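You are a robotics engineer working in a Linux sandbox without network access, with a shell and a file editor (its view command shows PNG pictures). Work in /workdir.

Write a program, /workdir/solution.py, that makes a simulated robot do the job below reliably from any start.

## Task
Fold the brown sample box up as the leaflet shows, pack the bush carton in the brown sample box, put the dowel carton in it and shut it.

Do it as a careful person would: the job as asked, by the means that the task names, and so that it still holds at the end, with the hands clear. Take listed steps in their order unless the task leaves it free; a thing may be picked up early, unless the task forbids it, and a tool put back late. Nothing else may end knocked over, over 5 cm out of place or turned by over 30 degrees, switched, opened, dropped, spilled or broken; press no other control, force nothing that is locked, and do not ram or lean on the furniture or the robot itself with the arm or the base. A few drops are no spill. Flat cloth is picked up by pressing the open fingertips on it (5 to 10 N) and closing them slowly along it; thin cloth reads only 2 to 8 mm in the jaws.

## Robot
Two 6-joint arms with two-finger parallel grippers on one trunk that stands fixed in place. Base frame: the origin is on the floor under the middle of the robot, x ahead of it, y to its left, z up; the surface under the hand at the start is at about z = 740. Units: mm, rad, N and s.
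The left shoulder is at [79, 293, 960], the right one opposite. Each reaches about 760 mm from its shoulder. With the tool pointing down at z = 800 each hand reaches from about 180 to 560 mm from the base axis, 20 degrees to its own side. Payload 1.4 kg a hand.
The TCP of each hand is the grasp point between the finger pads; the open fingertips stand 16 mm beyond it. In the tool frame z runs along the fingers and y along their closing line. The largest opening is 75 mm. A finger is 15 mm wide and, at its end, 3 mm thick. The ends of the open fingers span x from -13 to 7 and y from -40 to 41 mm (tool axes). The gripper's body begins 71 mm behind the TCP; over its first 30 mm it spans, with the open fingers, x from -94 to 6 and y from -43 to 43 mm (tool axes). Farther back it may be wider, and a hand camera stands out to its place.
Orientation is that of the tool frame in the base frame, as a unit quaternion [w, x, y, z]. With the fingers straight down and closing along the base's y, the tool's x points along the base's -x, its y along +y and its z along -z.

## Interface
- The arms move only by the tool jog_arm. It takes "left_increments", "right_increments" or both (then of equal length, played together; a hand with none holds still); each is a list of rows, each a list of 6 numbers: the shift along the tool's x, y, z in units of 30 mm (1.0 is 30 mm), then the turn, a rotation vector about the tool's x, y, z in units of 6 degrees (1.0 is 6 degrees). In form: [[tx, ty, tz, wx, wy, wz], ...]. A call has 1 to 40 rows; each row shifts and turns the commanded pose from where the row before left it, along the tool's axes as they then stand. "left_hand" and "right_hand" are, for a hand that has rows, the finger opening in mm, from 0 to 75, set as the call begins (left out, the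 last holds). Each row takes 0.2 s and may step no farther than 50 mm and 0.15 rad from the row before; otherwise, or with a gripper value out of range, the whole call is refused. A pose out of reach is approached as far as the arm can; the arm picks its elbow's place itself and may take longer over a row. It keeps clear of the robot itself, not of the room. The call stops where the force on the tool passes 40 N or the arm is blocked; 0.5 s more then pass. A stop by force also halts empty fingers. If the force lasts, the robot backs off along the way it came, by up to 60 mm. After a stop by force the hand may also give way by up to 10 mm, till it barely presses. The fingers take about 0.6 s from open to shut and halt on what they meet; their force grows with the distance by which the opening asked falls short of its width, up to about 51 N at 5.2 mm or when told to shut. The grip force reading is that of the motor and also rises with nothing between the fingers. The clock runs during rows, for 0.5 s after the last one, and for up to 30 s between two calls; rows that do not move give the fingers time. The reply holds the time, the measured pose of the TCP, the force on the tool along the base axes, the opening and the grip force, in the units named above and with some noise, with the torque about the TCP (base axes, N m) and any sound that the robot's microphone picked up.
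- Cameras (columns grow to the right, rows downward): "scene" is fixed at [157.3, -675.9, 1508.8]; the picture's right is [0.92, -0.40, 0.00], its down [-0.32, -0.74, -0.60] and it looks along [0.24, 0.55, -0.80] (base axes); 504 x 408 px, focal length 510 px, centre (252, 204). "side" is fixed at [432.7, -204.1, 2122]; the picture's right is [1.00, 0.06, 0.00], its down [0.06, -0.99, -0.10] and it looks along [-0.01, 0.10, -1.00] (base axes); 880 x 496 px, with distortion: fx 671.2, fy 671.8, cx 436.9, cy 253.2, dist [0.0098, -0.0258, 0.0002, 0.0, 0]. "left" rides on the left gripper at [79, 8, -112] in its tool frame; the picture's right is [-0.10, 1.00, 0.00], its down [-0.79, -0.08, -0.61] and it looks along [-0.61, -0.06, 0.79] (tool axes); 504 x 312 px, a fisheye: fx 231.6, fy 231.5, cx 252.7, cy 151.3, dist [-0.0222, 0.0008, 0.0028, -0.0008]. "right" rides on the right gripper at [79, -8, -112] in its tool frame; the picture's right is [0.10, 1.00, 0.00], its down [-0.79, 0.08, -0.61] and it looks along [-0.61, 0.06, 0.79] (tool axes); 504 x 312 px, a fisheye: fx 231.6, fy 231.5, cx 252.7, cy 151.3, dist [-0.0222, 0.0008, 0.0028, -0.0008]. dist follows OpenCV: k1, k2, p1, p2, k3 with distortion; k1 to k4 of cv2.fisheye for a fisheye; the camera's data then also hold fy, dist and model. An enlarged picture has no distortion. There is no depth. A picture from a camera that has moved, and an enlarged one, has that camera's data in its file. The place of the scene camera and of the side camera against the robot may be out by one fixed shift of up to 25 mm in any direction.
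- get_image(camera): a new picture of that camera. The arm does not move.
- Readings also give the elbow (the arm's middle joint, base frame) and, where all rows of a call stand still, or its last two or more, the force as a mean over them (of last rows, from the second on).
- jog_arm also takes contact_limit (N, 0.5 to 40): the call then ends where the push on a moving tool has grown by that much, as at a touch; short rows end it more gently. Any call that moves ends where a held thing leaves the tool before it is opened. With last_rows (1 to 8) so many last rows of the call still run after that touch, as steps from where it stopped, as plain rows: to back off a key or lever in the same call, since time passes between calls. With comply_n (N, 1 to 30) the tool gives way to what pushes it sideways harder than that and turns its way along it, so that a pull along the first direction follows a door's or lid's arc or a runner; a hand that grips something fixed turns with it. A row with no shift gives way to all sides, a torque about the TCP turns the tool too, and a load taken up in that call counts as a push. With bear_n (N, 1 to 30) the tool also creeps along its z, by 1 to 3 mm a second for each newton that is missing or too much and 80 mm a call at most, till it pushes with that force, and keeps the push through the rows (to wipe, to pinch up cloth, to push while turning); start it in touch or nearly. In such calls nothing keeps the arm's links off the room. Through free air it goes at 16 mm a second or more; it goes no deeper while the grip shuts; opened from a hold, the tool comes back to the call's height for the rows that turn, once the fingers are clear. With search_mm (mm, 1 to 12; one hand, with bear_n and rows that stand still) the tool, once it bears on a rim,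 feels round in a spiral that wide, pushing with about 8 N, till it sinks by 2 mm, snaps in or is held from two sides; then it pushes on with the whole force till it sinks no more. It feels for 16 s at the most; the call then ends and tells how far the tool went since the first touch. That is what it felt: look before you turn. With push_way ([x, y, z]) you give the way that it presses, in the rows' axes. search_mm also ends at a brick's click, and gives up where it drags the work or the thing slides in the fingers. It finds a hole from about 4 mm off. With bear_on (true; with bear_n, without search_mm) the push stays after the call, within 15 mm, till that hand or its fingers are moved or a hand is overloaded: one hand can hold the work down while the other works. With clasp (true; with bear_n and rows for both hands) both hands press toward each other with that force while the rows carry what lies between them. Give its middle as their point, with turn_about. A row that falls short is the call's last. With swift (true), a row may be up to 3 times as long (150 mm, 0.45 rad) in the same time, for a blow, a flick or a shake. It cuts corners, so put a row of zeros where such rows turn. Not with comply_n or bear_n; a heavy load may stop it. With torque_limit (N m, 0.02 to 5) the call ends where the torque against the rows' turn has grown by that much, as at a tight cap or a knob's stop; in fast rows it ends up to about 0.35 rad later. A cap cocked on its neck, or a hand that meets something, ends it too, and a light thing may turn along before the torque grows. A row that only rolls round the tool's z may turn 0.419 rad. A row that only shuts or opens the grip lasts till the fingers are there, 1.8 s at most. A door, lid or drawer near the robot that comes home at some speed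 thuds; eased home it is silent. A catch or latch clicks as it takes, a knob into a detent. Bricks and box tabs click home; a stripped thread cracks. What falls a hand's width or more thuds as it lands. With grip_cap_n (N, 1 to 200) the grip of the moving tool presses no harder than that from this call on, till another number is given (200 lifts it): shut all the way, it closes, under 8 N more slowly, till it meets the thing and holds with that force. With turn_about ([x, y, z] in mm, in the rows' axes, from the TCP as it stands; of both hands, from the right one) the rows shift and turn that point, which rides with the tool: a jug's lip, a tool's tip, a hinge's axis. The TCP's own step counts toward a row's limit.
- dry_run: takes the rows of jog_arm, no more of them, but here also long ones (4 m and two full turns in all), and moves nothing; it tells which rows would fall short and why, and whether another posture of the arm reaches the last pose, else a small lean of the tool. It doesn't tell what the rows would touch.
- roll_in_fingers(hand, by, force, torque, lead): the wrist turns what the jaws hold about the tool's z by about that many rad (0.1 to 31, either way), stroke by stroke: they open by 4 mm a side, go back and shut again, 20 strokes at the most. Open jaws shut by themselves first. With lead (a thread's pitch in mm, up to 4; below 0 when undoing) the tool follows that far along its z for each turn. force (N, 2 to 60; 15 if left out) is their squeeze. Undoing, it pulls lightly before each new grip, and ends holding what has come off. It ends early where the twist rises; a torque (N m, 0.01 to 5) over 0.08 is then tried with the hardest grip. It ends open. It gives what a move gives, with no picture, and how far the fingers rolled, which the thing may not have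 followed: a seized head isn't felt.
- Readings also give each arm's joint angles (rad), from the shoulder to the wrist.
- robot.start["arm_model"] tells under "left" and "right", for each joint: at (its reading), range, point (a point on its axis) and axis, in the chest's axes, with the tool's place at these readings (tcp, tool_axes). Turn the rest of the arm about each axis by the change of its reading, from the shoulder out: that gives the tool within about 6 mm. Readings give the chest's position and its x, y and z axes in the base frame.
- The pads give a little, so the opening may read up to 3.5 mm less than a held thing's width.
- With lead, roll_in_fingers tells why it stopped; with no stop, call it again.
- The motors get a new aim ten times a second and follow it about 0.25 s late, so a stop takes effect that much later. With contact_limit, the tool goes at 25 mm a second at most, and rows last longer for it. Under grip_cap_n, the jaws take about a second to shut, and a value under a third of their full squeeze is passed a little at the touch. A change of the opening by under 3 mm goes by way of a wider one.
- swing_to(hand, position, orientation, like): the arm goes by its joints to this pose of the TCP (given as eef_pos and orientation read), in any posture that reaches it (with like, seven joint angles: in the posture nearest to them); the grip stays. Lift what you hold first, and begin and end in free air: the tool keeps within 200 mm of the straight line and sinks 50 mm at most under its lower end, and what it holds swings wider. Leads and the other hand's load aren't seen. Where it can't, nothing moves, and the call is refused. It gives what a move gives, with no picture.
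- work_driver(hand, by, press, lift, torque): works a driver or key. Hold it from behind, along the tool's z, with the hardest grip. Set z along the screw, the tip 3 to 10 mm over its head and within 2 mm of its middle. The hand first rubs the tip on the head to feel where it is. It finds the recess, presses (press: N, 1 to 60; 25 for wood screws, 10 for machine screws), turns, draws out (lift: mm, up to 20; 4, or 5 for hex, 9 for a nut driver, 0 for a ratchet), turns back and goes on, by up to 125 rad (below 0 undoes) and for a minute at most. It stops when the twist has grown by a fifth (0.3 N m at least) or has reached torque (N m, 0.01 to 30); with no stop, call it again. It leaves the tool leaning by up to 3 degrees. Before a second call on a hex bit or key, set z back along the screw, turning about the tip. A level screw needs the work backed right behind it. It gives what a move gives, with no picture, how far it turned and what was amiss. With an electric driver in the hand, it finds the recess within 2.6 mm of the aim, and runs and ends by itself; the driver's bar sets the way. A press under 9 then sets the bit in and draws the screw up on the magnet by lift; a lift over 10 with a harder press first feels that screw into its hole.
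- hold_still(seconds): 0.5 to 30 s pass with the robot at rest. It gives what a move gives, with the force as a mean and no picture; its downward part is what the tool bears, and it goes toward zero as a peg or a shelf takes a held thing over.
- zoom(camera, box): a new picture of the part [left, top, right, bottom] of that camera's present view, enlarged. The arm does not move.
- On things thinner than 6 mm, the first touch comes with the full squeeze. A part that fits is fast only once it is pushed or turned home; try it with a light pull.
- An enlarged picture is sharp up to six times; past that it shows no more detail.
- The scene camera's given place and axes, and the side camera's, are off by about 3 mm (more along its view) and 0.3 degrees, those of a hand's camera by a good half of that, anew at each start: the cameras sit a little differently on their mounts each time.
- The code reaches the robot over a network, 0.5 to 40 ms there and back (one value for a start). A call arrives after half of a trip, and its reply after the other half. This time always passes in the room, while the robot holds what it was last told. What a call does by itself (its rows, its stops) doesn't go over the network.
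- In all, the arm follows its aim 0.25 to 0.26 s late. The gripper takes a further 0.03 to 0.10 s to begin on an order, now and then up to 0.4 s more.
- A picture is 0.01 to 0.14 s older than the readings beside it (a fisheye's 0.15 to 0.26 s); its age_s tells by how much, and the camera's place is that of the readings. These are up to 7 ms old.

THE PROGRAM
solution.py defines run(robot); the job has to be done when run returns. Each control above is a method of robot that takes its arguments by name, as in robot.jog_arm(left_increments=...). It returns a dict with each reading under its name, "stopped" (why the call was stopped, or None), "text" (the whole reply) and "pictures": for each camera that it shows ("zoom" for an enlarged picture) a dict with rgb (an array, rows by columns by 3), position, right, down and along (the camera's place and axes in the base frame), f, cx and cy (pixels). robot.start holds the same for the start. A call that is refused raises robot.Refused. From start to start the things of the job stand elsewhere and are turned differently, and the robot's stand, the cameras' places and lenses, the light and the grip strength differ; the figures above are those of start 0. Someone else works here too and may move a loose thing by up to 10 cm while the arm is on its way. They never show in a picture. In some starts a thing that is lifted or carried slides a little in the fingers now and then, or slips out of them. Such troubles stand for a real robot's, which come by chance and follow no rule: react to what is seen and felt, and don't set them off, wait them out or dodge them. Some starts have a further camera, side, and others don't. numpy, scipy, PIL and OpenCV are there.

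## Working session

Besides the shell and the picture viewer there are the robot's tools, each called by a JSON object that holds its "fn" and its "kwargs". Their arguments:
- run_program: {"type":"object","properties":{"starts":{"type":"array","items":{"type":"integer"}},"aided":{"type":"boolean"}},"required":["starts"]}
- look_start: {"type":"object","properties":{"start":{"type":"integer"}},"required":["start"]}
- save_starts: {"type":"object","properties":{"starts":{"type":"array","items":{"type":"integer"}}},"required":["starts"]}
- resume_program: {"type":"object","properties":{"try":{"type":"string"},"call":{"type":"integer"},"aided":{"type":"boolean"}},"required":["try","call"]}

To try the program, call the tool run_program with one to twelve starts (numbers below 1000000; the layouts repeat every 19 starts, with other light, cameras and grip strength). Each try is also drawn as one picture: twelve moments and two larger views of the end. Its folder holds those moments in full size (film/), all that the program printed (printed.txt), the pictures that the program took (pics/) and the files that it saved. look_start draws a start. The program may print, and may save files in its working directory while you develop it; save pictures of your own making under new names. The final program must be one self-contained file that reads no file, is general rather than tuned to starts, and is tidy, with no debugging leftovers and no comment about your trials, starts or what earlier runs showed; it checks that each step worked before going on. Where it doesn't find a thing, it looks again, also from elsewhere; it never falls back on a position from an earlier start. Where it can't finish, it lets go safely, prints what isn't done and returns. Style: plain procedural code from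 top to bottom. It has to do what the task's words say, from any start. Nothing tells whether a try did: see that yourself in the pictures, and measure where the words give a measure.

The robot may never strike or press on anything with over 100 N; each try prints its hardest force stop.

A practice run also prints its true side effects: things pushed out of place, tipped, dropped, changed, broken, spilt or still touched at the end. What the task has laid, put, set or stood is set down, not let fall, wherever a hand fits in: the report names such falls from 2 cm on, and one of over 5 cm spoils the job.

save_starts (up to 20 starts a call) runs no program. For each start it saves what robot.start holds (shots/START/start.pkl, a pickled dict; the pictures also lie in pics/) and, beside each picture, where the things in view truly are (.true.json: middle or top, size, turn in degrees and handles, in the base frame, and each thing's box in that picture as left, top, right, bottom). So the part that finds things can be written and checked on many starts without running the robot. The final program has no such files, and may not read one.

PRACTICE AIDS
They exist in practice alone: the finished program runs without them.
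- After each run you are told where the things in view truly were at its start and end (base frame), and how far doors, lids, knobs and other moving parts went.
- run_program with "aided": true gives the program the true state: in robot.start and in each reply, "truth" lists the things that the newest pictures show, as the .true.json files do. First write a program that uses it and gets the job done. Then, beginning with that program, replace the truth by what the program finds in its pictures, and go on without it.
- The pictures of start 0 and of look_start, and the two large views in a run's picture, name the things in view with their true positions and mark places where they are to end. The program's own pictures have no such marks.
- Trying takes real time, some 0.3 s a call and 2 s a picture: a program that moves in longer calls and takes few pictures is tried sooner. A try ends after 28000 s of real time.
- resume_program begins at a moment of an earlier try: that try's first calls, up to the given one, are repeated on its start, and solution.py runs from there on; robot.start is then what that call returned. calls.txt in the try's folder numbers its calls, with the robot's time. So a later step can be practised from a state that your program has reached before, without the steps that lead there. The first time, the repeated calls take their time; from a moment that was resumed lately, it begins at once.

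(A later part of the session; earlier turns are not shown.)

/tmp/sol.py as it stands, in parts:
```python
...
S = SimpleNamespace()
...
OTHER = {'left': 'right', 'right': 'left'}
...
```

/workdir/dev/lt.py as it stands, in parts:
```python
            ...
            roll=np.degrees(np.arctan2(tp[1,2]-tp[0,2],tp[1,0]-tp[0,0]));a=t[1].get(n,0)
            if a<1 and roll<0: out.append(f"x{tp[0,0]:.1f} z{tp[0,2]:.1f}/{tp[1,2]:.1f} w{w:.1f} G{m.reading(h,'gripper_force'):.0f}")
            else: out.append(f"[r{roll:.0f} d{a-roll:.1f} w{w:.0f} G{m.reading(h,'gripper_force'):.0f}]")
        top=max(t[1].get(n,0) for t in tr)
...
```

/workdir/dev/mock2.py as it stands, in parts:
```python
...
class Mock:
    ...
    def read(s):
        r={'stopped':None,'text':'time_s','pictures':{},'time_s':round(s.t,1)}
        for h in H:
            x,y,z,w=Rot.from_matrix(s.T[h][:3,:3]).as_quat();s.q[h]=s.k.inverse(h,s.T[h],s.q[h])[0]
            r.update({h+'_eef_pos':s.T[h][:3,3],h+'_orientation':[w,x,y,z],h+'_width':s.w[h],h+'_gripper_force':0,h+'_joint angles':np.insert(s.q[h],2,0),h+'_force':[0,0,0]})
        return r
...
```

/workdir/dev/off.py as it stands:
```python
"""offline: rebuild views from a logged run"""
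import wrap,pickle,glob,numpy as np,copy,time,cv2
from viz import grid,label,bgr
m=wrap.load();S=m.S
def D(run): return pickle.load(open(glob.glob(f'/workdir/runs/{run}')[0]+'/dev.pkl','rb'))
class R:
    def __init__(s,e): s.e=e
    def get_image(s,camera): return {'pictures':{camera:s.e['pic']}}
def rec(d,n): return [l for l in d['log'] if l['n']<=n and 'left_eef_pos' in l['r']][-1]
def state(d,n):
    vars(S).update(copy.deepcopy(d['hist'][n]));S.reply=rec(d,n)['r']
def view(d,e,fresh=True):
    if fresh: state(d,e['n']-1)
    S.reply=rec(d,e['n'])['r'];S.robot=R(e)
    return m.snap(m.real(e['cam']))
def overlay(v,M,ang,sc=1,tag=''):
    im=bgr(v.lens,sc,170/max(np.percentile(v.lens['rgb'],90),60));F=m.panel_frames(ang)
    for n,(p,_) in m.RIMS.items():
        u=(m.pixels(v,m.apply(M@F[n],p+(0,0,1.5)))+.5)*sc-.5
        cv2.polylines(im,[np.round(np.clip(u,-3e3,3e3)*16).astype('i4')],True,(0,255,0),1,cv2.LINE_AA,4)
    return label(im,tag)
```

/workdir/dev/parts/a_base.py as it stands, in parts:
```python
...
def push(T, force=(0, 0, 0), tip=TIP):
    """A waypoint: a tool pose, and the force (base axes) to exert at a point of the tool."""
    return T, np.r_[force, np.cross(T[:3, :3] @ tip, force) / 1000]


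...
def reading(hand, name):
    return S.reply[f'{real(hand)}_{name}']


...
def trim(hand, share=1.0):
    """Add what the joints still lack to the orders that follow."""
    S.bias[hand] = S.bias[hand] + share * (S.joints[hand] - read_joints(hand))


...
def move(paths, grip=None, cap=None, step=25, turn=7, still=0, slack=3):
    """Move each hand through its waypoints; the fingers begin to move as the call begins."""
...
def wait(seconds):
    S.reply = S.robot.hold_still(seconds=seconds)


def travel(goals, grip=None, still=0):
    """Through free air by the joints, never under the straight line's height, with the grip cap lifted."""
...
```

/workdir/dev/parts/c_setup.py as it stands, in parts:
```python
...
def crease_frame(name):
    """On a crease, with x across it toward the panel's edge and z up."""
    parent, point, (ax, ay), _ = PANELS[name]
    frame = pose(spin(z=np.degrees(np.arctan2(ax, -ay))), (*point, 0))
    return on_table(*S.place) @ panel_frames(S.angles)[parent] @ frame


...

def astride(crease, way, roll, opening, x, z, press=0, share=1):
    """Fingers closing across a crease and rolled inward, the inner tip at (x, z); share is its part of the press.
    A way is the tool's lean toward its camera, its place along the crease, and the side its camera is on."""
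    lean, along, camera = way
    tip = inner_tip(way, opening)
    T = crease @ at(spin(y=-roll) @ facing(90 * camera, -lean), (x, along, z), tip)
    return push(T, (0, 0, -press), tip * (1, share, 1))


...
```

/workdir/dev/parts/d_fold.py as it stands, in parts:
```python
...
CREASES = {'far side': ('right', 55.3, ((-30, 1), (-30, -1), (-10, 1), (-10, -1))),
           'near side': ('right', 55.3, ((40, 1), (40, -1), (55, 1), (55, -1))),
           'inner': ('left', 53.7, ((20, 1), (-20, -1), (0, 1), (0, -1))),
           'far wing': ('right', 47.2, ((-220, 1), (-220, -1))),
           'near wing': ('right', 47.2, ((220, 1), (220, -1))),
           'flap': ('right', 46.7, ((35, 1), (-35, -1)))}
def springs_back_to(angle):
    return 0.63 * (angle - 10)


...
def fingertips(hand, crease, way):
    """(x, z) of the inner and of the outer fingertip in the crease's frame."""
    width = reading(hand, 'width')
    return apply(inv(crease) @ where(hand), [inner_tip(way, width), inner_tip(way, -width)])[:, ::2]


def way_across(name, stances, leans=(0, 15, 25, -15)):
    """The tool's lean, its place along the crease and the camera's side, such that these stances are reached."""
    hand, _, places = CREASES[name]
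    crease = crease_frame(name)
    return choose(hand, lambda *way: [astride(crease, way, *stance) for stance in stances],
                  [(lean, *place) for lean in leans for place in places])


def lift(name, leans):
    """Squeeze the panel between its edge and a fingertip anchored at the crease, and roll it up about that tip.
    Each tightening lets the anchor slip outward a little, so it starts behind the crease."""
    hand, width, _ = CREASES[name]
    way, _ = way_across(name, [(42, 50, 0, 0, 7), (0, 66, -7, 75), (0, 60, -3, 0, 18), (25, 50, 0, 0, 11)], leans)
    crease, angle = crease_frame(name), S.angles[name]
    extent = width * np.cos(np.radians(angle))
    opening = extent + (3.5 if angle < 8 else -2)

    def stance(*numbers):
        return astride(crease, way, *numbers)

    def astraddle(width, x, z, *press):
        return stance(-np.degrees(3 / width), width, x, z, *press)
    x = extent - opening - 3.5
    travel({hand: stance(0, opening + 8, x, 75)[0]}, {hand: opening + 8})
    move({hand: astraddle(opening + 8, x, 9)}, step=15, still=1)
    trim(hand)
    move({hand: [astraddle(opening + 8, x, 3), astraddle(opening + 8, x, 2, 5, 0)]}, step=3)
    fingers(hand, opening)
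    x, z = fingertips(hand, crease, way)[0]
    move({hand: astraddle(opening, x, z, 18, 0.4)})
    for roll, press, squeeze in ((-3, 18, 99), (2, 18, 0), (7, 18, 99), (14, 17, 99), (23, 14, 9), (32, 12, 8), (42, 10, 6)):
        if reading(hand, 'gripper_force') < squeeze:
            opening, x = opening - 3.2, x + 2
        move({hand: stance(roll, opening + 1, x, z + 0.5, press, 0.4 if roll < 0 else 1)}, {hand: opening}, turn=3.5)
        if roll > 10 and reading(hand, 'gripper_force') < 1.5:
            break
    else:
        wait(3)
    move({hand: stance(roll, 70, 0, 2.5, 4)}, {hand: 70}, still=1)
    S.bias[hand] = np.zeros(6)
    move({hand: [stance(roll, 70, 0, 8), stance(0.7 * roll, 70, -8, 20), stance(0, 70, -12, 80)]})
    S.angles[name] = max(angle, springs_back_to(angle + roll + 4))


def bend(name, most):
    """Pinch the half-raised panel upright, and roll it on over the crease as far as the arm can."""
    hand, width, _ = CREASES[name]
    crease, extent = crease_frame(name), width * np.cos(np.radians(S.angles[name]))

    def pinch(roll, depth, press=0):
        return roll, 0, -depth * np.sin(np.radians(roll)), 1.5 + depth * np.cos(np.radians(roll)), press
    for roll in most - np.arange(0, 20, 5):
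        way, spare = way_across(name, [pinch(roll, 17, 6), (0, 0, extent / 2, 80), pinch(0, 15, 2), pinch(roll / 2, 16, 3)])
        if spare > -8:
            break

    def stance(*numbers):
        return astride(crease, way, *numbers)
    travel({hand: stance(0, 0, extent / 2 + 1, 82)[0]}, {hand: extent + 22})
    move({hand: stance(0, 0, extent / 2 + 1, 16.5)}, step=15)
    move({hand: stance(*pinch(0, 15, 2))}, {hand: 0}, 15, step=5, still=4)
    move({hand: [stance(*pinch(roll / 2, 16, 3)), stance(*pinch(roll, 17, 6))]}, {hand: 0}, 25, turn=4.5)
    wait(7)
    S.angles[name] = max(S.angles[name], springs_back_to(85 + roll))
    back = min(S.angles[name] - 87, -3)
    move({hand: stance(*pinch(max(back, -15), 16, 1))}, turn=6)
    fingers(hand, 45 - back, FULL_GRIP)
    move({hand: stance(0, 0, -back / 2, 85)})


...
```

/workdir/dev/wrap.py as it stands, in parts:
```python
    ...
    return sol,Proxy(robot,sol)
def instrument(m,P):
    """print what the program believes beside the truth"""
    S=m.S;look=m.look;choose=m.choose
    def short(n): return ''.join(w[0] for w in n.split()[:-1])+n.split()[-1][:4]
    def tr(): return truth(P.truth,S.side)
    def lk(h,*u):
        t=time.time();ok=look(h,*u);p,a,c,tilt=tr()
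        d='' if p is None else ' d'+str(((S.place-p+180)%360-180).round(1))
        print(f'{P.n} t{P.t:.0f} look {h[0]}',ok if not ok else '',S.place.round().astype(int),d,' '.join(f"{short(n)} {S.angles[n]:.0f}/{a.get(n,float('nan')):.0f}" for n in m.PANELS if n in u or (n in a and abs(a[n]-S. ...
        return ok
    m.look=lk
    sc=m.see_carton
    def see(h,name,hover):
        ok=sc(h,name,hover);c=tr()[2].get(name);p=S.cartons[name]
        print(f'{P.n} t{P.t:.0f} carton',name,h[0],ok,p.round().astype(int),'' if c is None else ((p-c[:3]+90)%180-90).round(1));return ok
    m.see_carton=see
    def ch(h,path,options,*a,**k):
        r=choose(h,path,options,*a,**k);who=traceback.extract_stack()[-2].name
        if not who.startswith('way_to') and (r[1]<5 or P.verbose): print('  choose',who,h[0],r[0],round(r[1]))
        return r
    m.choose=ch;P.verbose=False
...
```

```bash
cd /workdir/dev; python lt.py 067 | cut -c1-330
```

```text
67_start3 78 far si lean1 a0 BAD 9 x-8.2 z10.9/8.1 w67.0 G0|x-6.6 z4.1/1.2 w66.8 G0|x-2.2 z3.8/1.4 w59.2 G2|x-2.0 z1.8/-1.1 w58.6 G0|x0.5 z1.8/-0.9 w55.9 G2|[r1 d2.6 w56 G2]|[r6 d2.8 w55 G12]|[r13 d-13.0 w48 G0]
67_start3 91 far si lean1 a0 BAD 1 x-7.3 z10.7/7.8 w67.0 G0|x-5.9 z3.9/1.4 w67.0 G0|x-2.2 z4.0/1.4 w59.0 G1|x-2.6 z1.7/-1.2 w58.6 G0|x0.3 z1.7/-0.9 w55.6 G1|[r1 d-0.5 w55 G0]|[r6 d-5.1 w52 G0]|[r12 d-11.5 w49 G0]
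67_start3 104 far si lean1 a1 BAD 9 x-6.8 z11.6/9.2 w67.0 G0|x-8.3 z4.3/1.2 w67.0 G0|x-2.4 z4.0/1.2 w58.8 G0|x-2.4 z2.0/-0.9 w58.6 G0|x-0.3 z1.9/-0.7 w55.9 G1|[r1 d2.6 w56 G2]|[r6 d2.7 w54 G9]|[r13 d-12.5 w49 G0]
67_start3 118 far wi lean-0 a0 BAD 2 x-8.4 z11.7/8.5 w58.8 G0|x-7.6 z2.3/-0.7 w58.8 G0|x-2.1 z1.8/-0.6 w51.0 G2|x-2.0 z-0.0/-2.8 w50.4 G0|x0.5 z0.2/-2.2 w47.7 G2|[r2 d0.5 w48 G1]|[r6 d-5.1 w44 G0]|[r13 d-11.7 w41 G0]
67_start3 131 far wi lean-1 a1 BAD 2 [r-3 d3.9 w59 G0]|[r-3 d4.5 w59 G0]|[r-3 d4.2 w51 G0]|[r-3 d4.7 w51 G0]|[r-3 d4.5 w48 G0]|[r2 d-0.2 w48 G0]|[r6 d-5.4 w44 G0]|[r13 d-11.9 w41 G0]
67_start3 144 far wi lean-1 a1 BAD 11 x-8.2 z12.1/9.0 w59.0 G0|x-5.0 z1.6/-1.0 w58.8 G0|x-2.0 z1.7/-0.7 w51.2 G2|x-1.6 z0.2/-2.6 w50.6 G0|x0.5 z-0.2/-2.7 w48.5 G5|[r2 d3.8 w48 G4]|[r7 d4.0 w46 G10]|[r14 d-13.6 w41 G0]
67_start3 158 inner lean1 a0 BAD 26 x-6.8 z11.7/9.0 w64.9 G0|x-6.0 z1.0/-1.7 w65.1 G0|x-2.5 z1.1/-1.5 w57.3 G2|x-1.4 z-1.0/-3.3 w57.3 G2|x0.4 z-0.8/-3.1 w55.4 G6|[r1 d2.1 w55 G7]|[r6 d1.8 w52 G8]|[r13 d0.2 w49 G17]|[r22 d-3.4 w49 G17]|[r31 d-4.2 w49 G16]|[r42 d-32.1 w50 G0]|[r41 d-33.4 w47 G0]
67_start3 204 flap lean0 a0 BAD 15 x-8.1 z10.1/7.2 w58.8 G0|x-7.0 z2.6/-0.5 w58.6 G0|x-1.3 z1.8/-0.5 w50.6 G0|x0.4 z0.6/-1.5 w50.4 G0|x1.7 z0.6/-1.3 w48.3 G5|[r1 d2.5 w48 G5]|[r6 d2.6 w45 G8]|[r12 d2.9 w43 G13]|[r22 d-19.0 w40 G0]
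67_start3 218 flap lean-0 a4 OK  48 [r-3 d7.2 w58 G0]|[r-3 d7.3 w58 G0]|[r-3 d7.0 w50 G1]|[r-2 d6.8 w50 G0]|[r-2 d6.7 w48 G4]|[r1 d6.5 w48 G4]|[r6 d6.8 w45 G10]|[r13 d7.3 w43 G14]|[r22 d7.4 w42 G14]|[r30 d7.5 w42 G14]|[r41 d7.6 w42 G14]
67_start3 247 near w lean-0 a0 BAD 10 x-7.9 z10.6/7.6 w59.0 G0|x-6.7 z2.6/-0.3 w59.0 G0|x-3.4 z2.6/-0.3 w51.2 G2|x-1.9 z1.8/-0.9 w51.2 G1|x-0.4 z1.8/-0.6 w48.9 G10|[r2 d3.3 w49 G10]|[r7 d2.9 w45 G6]|[r13 d-13.4 w40 G0]
67_start3 260 near w lean1 a0 OK  45 x-8.0 z10.2/7.1 w59.0 G0|x-6.9 z2.6/-0.3 w59.0 G0|x-3.8 z2.5/-0.2 w51.0 G1|x-2.3 z1.5/-1.0 w51.0 G1|x-0.9 z1.7/-0.6 w48.7 G10|[r2 d3.4 w49 G9]|[r7 d3.6 w45 G7]|[r14 d3.6 w43 G12]|[r23 d3.7 w43 G12]|[r31 d4.0 w42 G15]|[r41 d3.9 w42 G13]
67_start3 280 near s lean0 a0 BAD 2 x-8.2 z9.7/6.7 w67.0 G0|x-6.2 z4.6/1.8 w67.0 G0|x-2.2 z4.7/2.0 w59.0 G1|x-1.0 z3.7/1.4 w59.0 G1|x1.8 z3.5/1.1 w56.1 G1|[r1 d0.4 w56 G1]|[r6 d-4.7 w52 G0]|[r13 d-11.4 w49 G0]
67_start3 293 near s lean0 a1 BAD 16 [r-2 d3.9 w67 G0]|[r-2 d3.8 w67 G0]|[r-3 d3.8 w59 G1]|[r-2 d3.4 w59 G0]|[r-2 d3.6 w56 G5]|[r1 d3.4 w56 G5]|[r6 d3.6 w54 G9]|[r13 d3.5 w51 G13]|[r23 d-18.4 w49 G0]
67_start3 307 near s lean1 a5 OK  48 [r-2 d7.1 w67 G0]|[r-3 d7.4 w67 G0]|[r-3 d7.4 w59 G0]|[r-2 d7.1 w59 G0]|[r-2 d7.0 w56 G4]|[r1 d6.9 w56 G4]|[r6 d7.2 w54 G7]|[r12 d7.5 w51 G13]|[r22 d7.5 w51 G12]|[r30 d7.7 w51 G12]|[r40 d7.9 w50 G12]
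67_start4 72 far si lean1 a0 BAD 0 x-10.2 z10.6/7.4 w66.8 G0|x-5.8 z5.5/2.6 w66.7 G0|x-0.4 z5.1/2.8 w58.9 G1|x-0.4 z3.8/1.1 w58.3 G0|x2.5 z3.3/0.8 w55.2 G0|[r1 d-0.3 w55 G0]|[r5 d-4.9 w52 G0]|[r12 d-11.5 w49 G0]
67_start4 85 far si lean1 a0 BAD 0 x-7.4 z11.4/8.4 w67.0 G0|x-5.7 z5.1/2.3 w66.9 G0|x-1.0 z5.3/3.0 w59.0 G1|x-1.2 z3.2/0.7 w58.6 G0|x1.4 z3.5/0.9 w55.5 G0|[r1 d-0.9 w56 G0]|[r6 d-5.6 w52 G0]|[r13 d-12.1 w49 G0]
67_start4 98 far si lean1 a0 BAD 1 x-6.8 z11.9/9.1 w67.0 G0|x-6.6 z5.2/2.4 w66.9 G0|x-1.8 z4.8/2.6 w59.1 G1|x-1.8 z3.4/0.7 w58.5 G0|x1.3 z3.5/0.9 w55.5 G0|[r2 d-0.4 w56 G0]|[r6 d-5.3 w52 G0]|[r13 d-12.0 w49 G0]
67_start4 112 far wi lean-0 a1 BAD 1 x-7.6 z11.1/8.4 w59.0 G0|x-7.0 z3.0/-0.3 w58.9 G0|x-1.2 z2.3/-0.2 w50.8 G0|x-1.4 z1.0/-2.1 w50.5 G0|x2.1 z0.9/-1.7 w47.1 G0|[r2 d-1.0 w47 G0]|[r6 d-5.9 w44 G0]|[r13 d-12.3 w41 G0]
67_start4 125 far wi lean-0 a1 BAD 1 x-7.9 z11.6/8.7 w59.0 G0|x-7.0 z2.7/-0.4 w58.9 G0|x-1.4 z1.9/-0.4 w50.9 G0|x-1.4 z1.1/-1.7 w50.4 G0|x1.8 z0.9/-1.8 w47.2 G0|[r2 d-1.1 w47 G0]|[r6 d-5.9 w44 G0]|[r13 d-12.1 w41 G0]
67_start4 138 far wi lean-0 a1 BAD 1 x-7.0 z11.8/9.3 w58.9 G0|x-6.3 z2.9/-0.4 w58.9 G0|x-1.3 z2.3/-0.4 w50.8 G0|x-1.1 z1.4/-2.0 w50.4 G0|x1.9 z0.9/-2.0 w47.1 G0|[r1 d-0.4 w47 G0]|[r6 d-5.7 w44 G0]|[r12 d-12.1 w41 G0]
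67_start4 152 inner lean-14 a0 BAD 18 x-8.4 z9.1/6.2 w65.7 G0|x-5.5 z1.3/-1.2 w65.7 G0|x-1.3 z1.4/-1.2 w57.8 G1|x0.6 z0.3/-2.0 w57.5 G0|x2.9 z0.3/-1.8 w54.8 G2|[r1 d1.5 w55 G1]|[r6 d1.5 w52 G7]|[r13 d-0.1 w50 G12]|[r22 d-3.4 w49 G6]|[r31 d-28.4 w44 G0]
67_start4 167 inner lean-15 a2 OK  41 [r-3 d5.1 w65 G0]|[r-2 d4.8 w65 G0]|[r-3 d5.1 w57 G0]|[r-2 d5.0 w57 G0]|[r-2 d4.8 w54 G3]|[r1 d4.3 w54 G3]|[r6 d3.9 w53 G10]|[r13 d3.7 w49 G7]|[r22 d0.9 w48 G18]|[r31 d0.2 w48 G16]|[r41 d0.2 w47 G14]
67_start4 196 flap lean1 a0 OK  44 x-5.4 z13.5/11.0 w57.8 G0|x-6.8 z2.3/-0.8 w57.8 G0|x-1.6 z1.3/-0.8 w50.4 G4|x0.2 z0.4/-1.7 w49.9 G1|x2.5 z0.5/-1.6 w47.6 G4|[r1 d2.4 w48 G4]|[r6 d2.7 w46 G14]|[r12 d2.7 w43 G21]|[r21 d2.8 w43 G20]|[r31 d3.0 w43 G20]|[r40 d3.1 w43 G19]
67_start4 225 near w lean1 a0 OK  45 x-7.3 z9.8/6.6 w59.0 G0|x-6.2 z2.0/-0.8 w59.0 G0|x-3.9 z2.0/-0.9 w51.1 G2|x-2.6 z1.4/-1.2 w50.9 G0|x-0.9 z1.5/-1.0 w48.5 G10|[r2 d3.8 w48 G9]|[r7 d3.8 w46 G8]|[r14 d3.8 w43 G12]|[r23 d3.8 w43 G12]|[r31 d3.9 w43 G12]|[r41 d3.8 w43 G11]
67_start4 245 near s lean-14 a0 OK  43 x-7.6 z10.5/7.7 w66.5 G0|x-6.7 z5.3/2.3 w66.5 G0|x-3.2 z5.0/2.3 w58.9 G2|x-1.0 z4.0/1.7 w58.6 G0|x1.1 z3.9/1.7 w56.2 G4|[r1 d2.1 w56 G4]|[r6 d2.3 w54 G9]|[r13 d2.4 w51 G12]|[r22 d2.6 w51 G12]|[r30 d2.6 w51 G11]|[r41 d2.7 w50 G10]
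67_start6 78 far si lean1 a0 BAD 0 x-8.2 z11.6/8.7 w67.0 G0|x-7.8 z5.1/2.1 w67.0 G0|x-1.3 z4.5/2.3 w58.8 G0|x-1.6 z2.3/-0.4 w58.6 G0|x1.5 z2.0/-0.5 w55.4 G0|[r1 d-1.3 w55 G0]|[r6 d-5.8 w52 G0]|[r12 d-12.1 w49 G0]
67_start6 91 far si lean1 a0 BAD 0 x-8.0 z12.0/9.2 w67.0 G0|x-6.9 z4.8/1.8 w67.0 G0|x-1.2 z4.2/2.2 w58.8 G0|x-1.8 z2.1/-0.7 w58.6 G0|x1.8 z1.8/-0.7 w55.4 G0|[r1 d-1.3 w55 G0]|[r6 d-5.5 w52 G0]|[r12 d-11.9 w49 G0]
67_start6 104 far si lean1 a0 BAD 0 x-8.1 z12.2/9.4 w67.0 G0|x-6.2 z5.0/2.0 w67.0 G0|x0.0 z4.3/2.3 w58.8 G0|x-0.1 z2.1/-0.8 w58.6 G0|x2.8 z1.9/-0.6 w55.6 G0|[r1 d-0.9 w56 G0]|[r6 d-5.5 w52 G0]|[r12 d-11.9 w49 G0]
67_start6 118 far wi lean0 a0 BAD 0 x-9.0 z11.4/8.3 w59.0 G0|x-4.0 z1.9/-0.6 w58.8 G0|x0.0 z1.7/-0.6 w51.0 G1|x0.1 z0.2/-2.8 w50.6 G0|x3.5 z-0.3/-2.8 w47.5 G0|[r2 d-1.7 w48 G0]|[r6 d-5.9 w44 G0]|[r12 d-12.3 w41 G0]
67_start6 131 far wi lean0 a0 BAD 2 x-5.9 z11.2/8.8 w59.0 G0|x-8.8 z2.6/-0.8 w58.8 G0|x-3.2 z1.6/-0.9 w50.8 G0|x-2.8 z0.0/-2.9 w50.6 G0|x-0.4 z-0.5/-2.9 w47.7 G1|[r2 d0.2 w48 G0]|[r6 d-5.4 w44 G0]|[r12 d-11.7 w41 G0]
67_start6 144 far wi lean0 a1 OK  45 x-7.5 z11.8/8.9 w59.0 G0|x-6.1 z2.4/-0.5 w58.8 G0|x-1.6 z1.6/-0.8 w51.0 G1|x-1.1 z-0.2/-2.8 w50.6 G0|x1.1 z-0.5/-2.8 w48.5 G6|[r2 d3.6 w48 G5]|[r7 d3.4 w45 G5]|[r13 d3.7 w44 G14]|[r22 d3.9 w44 G13]|[r31 d3.9 w44 G13]|[r41 d3.9 w43 G16]
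67_start6 162 inner lean0 a-0 BAD 8 x-8.1 z11.7/9.0 w64.7 G0|x-5.8 z1.6/-1.2 w64.7 G0|x-2.7 z1.5/-1.2 w58.4 G5|x-2.0 z0.4/-1.9 w58.4 G5|x1.9 z0.5/-2.0 w54.6 G4|[r1 d2.5 w55 G4]
67_start6 175 inner lean-14 a0 OK  37 x-8.3 z12.5/9.5 w65.7 G0|x-6.9 z2.3/-0.6 w65.5 G0|x-3.2 z2.2/-0.4 w58.2 G3|x-1.6 z1.1/-1.2 w58.0 G2|x1.4 z1.2/-0.9 w54.6 G4|[r1 d1.8 w55 G4]|[r6 d1.9 w53 G13]|[r13 d0.0 w49 G5]|[r22 d-2.1 w48 G20]|[r30 d-2.7 w48 G18]|[r40 d-3.1 w47 G14]
67_start6 204 flap lean-0 a0 OK  43 x-8.0 z9.7/7.2 w58.0 G0|x-7.3 z2.4/-0.7 w58.0 G0|x-1.7 z1.6/-0.7 w50.0 G0|x0.4 z0.2/-1.9 w49.6 G0|x2.1 z0.2/-1.8 w47.0 G2|[r1 d2.3 w47 G2]|[r6 d2.6 w46 G14]|[r12 d2.8 w43 G15]|[r21 d3.0 w43 G15]|[r30 d3.0 w43 G16]|[r40 d3.1 w42 G15]
67_start6 233 near w lean16 a0 OK  45 x-7.8 z9.3/6.5 w58.6 G0|x-7.5 z2.1/-1.1 w58.6 G0|x-3.2 z1.8/-0.9 w51.0 G3|x-2.5 z0.2/-2.3 w50.8 G3|x-0.6 z0.3/-2.2 w48.9 G6|[r1 d3.2 w49 G6]|[r6 d3.5 w46 G11]|[r13 d3.4 w43 G11]|[r22 d3.5 w43 G11]|[r31 d3.7 w43 G10]|[r41 d3.9 w42 G9]
67_start6 253 near s lean1 a0 BAD 15 x-8.2 z10.0/7.2 w67.0 G0|x-6.5 z4.5/1.5 w67.0 G0|x-2.8 z4.3/1.5 w59.2 G2|x-0.9 z2.9/0.5 w59.0 G2|x0.9 z2.6/0.3 w56.9 G10|[r1 d2.6 w57 G9]|[r6 d2.8 w55 G10]|[r13 d2.2 w51 G8]|[r22 d-21.6 w46 G0]
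67_start6 267 near s lean2 a0 OK  44 x-7.9 z10.4/7.5 w67.0 G0|x-6.4 z4.2/1.5 w67.0 G0|x-3.4 z4.3/1.6 w59.0 G0|x-1.2 z2.9/0.6 w59.0 G1|x0.8 z2.9/0.6 w56.9 G5|[r1 d2.5 w57 G5]|[r6 d2.7 w55 G10]|[r13 d2.4 w50 G9]|[r22 d2.6 w50 G9]|[r31 d2.7 w50 G8]|[r41 d2.8 w50 G8]
67_start8 55 far si lean-0 a0 OK  44 x-8.4 z9.9/6.9 w67.0 G0|x-5.4 z2.7/-0.0 w66.8 G0|x-2.2 z2.4/0.0 w59.6 G4|x-1.3 z0.8/-1.9 w58.5 G0|x0.4 z0.7/-1.9 w56.7 G6|[r2 d2.7 w56 G6]|[r7 d2.8 w54 G4]|[r13 d2.7 w52 G12]|[r22 d2.7 w52 G12]|[r32 d2.5 w52 G11]|[r42 d2.5 w51 G13]
67_start8 75 far wi lean-1 a0 BAD 10 x-6.0 z11.9/9.4 w58.9 G0|x-8.1 z3.1/0.0 w58.7 G0|x-2.7 z2.4/0.0 w50.8 G1|x-2.1 z1.1/-1.5 w50.2 G0|x-0.5 z1.1/-1.3 w48.4 G6|[r2 d3.3 w48 G6]|[r6 d3.6 w47 G13]|[r13 d-13.4 w40 G0]
67_start8 88 far wi lean-1 a0 BAD 0 x-8.4 z12.2/9.5 w59.0 G0|x-7.3 z2.9/-0.2 w58.9 G0|x-0.8 z2.4/-0.0 w50.8 G0|x-0.7 z1.5/-1.6 w50.4 G0|x2.7 z1.1/-1.5 w47.0 G0|[r2 d-1.6 w47 G0]|[r6 d-5.7 w44 G0]|[r12 d-12.3 w41 G0]
67_start8 101 far wi lean-1 a0 OK  45 x-6.2 z10.5/7.8 w59.0 G0|x-7.0 z2.9/0.1 w58.9 G0|x-2.5 z2.4/0.0 w50.9 G1|x-1.9 z1.4/-1.3 w50.6 G0|x0.1 z1.2/-1.1 w48.4 G6|[r2 d3.2 w48 G4]|[r7 d3.4 w46 G8]|[r13 d3.5 w42 G9]|[r22 d3.6 w42 G20]|[r31 d3.5 w42 G20]|[r41 d3.5 w42 G16]
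67_start8 119 inner lean0 a-0 OK  38 x-6.7 z9.9/6.9 w65.0 G0|x-6.0 z0.4/-2.1 w65.0 G0|x-3.6 z0.5/-2.0 w58.1 G7|x-2.2 z-1.0/-3.4 w58.1 G6|x-0.6 z-1.1/-3.3 w56.3 G12|[r2 d2.2 w56 G11]|[r6 d1.1 w53 G7]|[r13 d0.0 w49 G7]|[r22 d-2.1 w47 G14]|[r31 d-3.3 w47 G14]|[r41 d-3.5 w47 G15]
67_start8 148 flap lean-0 a0 OK  44 x-6.9 z9.0/6.4 w58.0 G0|x-6.1 z2.1/-0.8 w58.0 G0|x-2.2 z1.7/-0.8 w50.0 G1|x-0.6 z1.2/-1.1 w49.9 G0|x0.7 z1.2/-1.0 w48.2 G7|[r1 d3.1 w48 G6]|[r6 d3.3 w46 G10]|[r13 d3.3 w43 G12]|[r22 d3.5 w43 G15]|[r31 d3.5 w43 G13]|[r40 d3.6 w43 G14]
67_start8 177 near w lean1 a0 OK  44 x-9.5 z10.1/7.0 w58.9 G0|x-4.5 z1.1/-1.8 w58.9 G0|x-1.8 z0.8/-1.8 w51.1 G1|x-0.1 z0.7/-2.2 w50.6 G0|x2.1 z0.6/-2.0 w47.9 G2|[r1 d3.4 w48 G1]|[r6 d3.6 w46 G10]|[r13 d3.5 w44 G15]|[r22 d3.5 w44 G15]|[r31 d3.5 w44 G15]|[r41 d3.7 w43 G13]
67_start8 197 near s lean-14 a0 BAD 8 x-7.1 z10.0/7.1 w67.0 G0|x-6.8 z1.9/-0.9 w67.0 G0|x-3.5 z1.9/-0.6 w59.4 G2|x-2.3 z0.7/-1.8 w59.4 G2|x-0.4 z0.5/-1.8 w56.7 G6|[r1 d2.3 w57 G7]|[r6 d2.6 w54 G9]|[r14 d-13.4 w49 G0]
67_start8 210 near s lean-14 a0 OK  44 x-8.0 z11.2/8.0 w67.0 G0|x-6.6 z1.7/-1.0 w66.8 G0|x-3.6 z1.9/-0.8 w59.0 G2|x-2.9 z0.6/-1.9 w58.9 G0|x-0.8 z0.5/-1.8 w56.9 G5|[r1 d2.2 w56 G4]|[r6 d2.5 w54 G9]|[r13 d2.3 w51 G10]|[r22 d2.5 w51 G9]|[r31 d2.6 w51 G8]|[r41 d2.7 w51 G6]
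```

```bash
cd /workdir/dev; python - <<'E'
s=open('parts/d_fold.py').read()
a=s.index('def lift(name, leans):');b=s.index('def bend(')
new='''def lift(name, leans):
    """Squeeze the panel between its edge and a fingertip anchored at the crease, and roll it up about that tip.
    The crease is stiffest at about 15 degrees; there the hand presses hardest, shoves inward and tightens."""
    hand, width, _ = CREASES[name]
    way, _ = way_across(name, [(42, 50, 0, 0, 7), (0, 63, 0, 75), (0, 60, 0, 0, 18), (25, 50, 0, 0, 11)], leans)
    crease, angle = crease_frame(name), S.angles[name]
    extent = width * np.cos(np.radians(angle))

    def stance(*numbers):
        return astride(crease, way, *numbers)

    def both_down(opening, x, z, press=0):
        return stance(-np.degrees(3 / opening), opening, x, z, press, 0.3)
    travel({hand: stance(0, extent + 7, -2, 75)[0]}, {hand: extent + 7})
    move({hand: both_down(extent + 7, -2, 9)}, step=15, still=1)
    trim(hand)
    move({hand: [both_down(extent + 7, -2, 3), both_down(extent + 7, -2, 2, 4)]}, step=3)
    x, z = fingertips(hand, crease, way)[0]
    move({hand: both_down(extent + 7, x, z, 17)})
    for opening in extent + 0.5 - 3.2 * np.arange(4):
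        move({hand: both_down(opening + 1, x + 2, z, 17)}, {hand: opening})
        x = fingertips(hand, crease, way)[0, 0]
        if reading(hand, 'gripper_force') > 3.5:
            break
    for roll, press, shove, squeeze in ((1, 22, 2, 0), (7, 22, 4, 99), (15, 22, 4, 99), (25, 19, 3, 11),
                                        (33, 12, 0, 8), (42, 10, 0, 6)):
        if reading(hand, 'gripper_force') < squeeze:
            opening, x = opening - 3.2, x + 1.5
        move({hand: stance(roll, opening + 2, x, z, press, 1, shove)}, {hand: opening}, turn=3.5)
        if roll > 10 and reading(hand, 'gripper_force') < 1.5:
            break
    else:
        wait(3)
    x = fingertips(hand, crease, way)[0, 0]
    move({hand: stance(roll, 70, x - 5, 2.5, 4)}, {hand: 70}, still=1)
    S.bias[hand] = np.zeros(6)
    move({hand: [stance(roll, 70, x - 5, 8), stance(0.7 * roll, 70, x - 13, 20), stance(0, 70, x - 17, 80)]})
    S.angles[name] = max(angle, springs_back_to(angle + roll + 4))


'''
s=s[:a]+new+s[b:]
open('parts/d_fold.py','w').write(s)
s=open('parts/c_setup.py').read()
s=s.replace('''def astride(crease, way, roll, opening, x, z, press=0, share=1):''','''def astride(crease, way, roll, opening, x, z, press=0, share=1, shove=0):''')
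s=s.replace('''    return push(T, (0, 0, -press), tip * (1, share, 1))''','''    return push(T, crease[:3, :3] @ (-shove, 0, -press), tip * (1, share, 1))''')
open('parts/c_setup.py','w').write(s)
s=open('wrap.py').read()
s=s.replace("        print(f'{P.n} t{P.t:.0f} look {h[0]}'","        say(f'{P.n} t{P.t:.0f} look {h[0]}'").replace("        print(f'{P.n} t{P.t:.0f} carton'","        say(f'{P.n} t{P.t:.0f} carton'").replace("print('  choose'","say('  choose'")
s=s.replace("def instrument(m,P):","def say(*a): print(*a,file=open('notes.txt','a'))\ndef instrument(m,P):")
open('wrap.py','w').write(s)
s=open('lt.py').read()
s=s.replace("if a<1 and roll<0: out.append(f\"x{tp[0,0]:.1f} z{tp[0,2]:.1f}/{tp[1,2]:.1f} w{w:.1f} G{m.reading(h,'gripper_force'):.0f}\")","if roll<-1:\n                if h+'_hand' in l['args'] or m.OTHER[h]+'_hand' in l['args']: out.append(f\"x{tp[0,0]:.0f} dz{tp[0,2]-tp[1,2]:.1f} w{w:.1f} G{m.reading(h,'gripper_force'):.0f}\")")
s=s.replace("else: out.append(f\"[r{roll:.0f} d{a-roll:.1f} w{w:.0f} G{m.reading(h,'gripper_force'):.0f}]\")","elif roll<30: out.append(f\"[r{roll:.0f} d{a-roll:.1f} x{tp[0,0]:.0f} w{w:.0f} G{m.reading(h,'gripper_force'):.0f}]\")")
open('lt.py','w').write(s)
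E
ls ../runs/067_start3
```

```text
calls.txt
dev.pkl
film
film.png
pics
printed.txt
sol.py
solution.py
```

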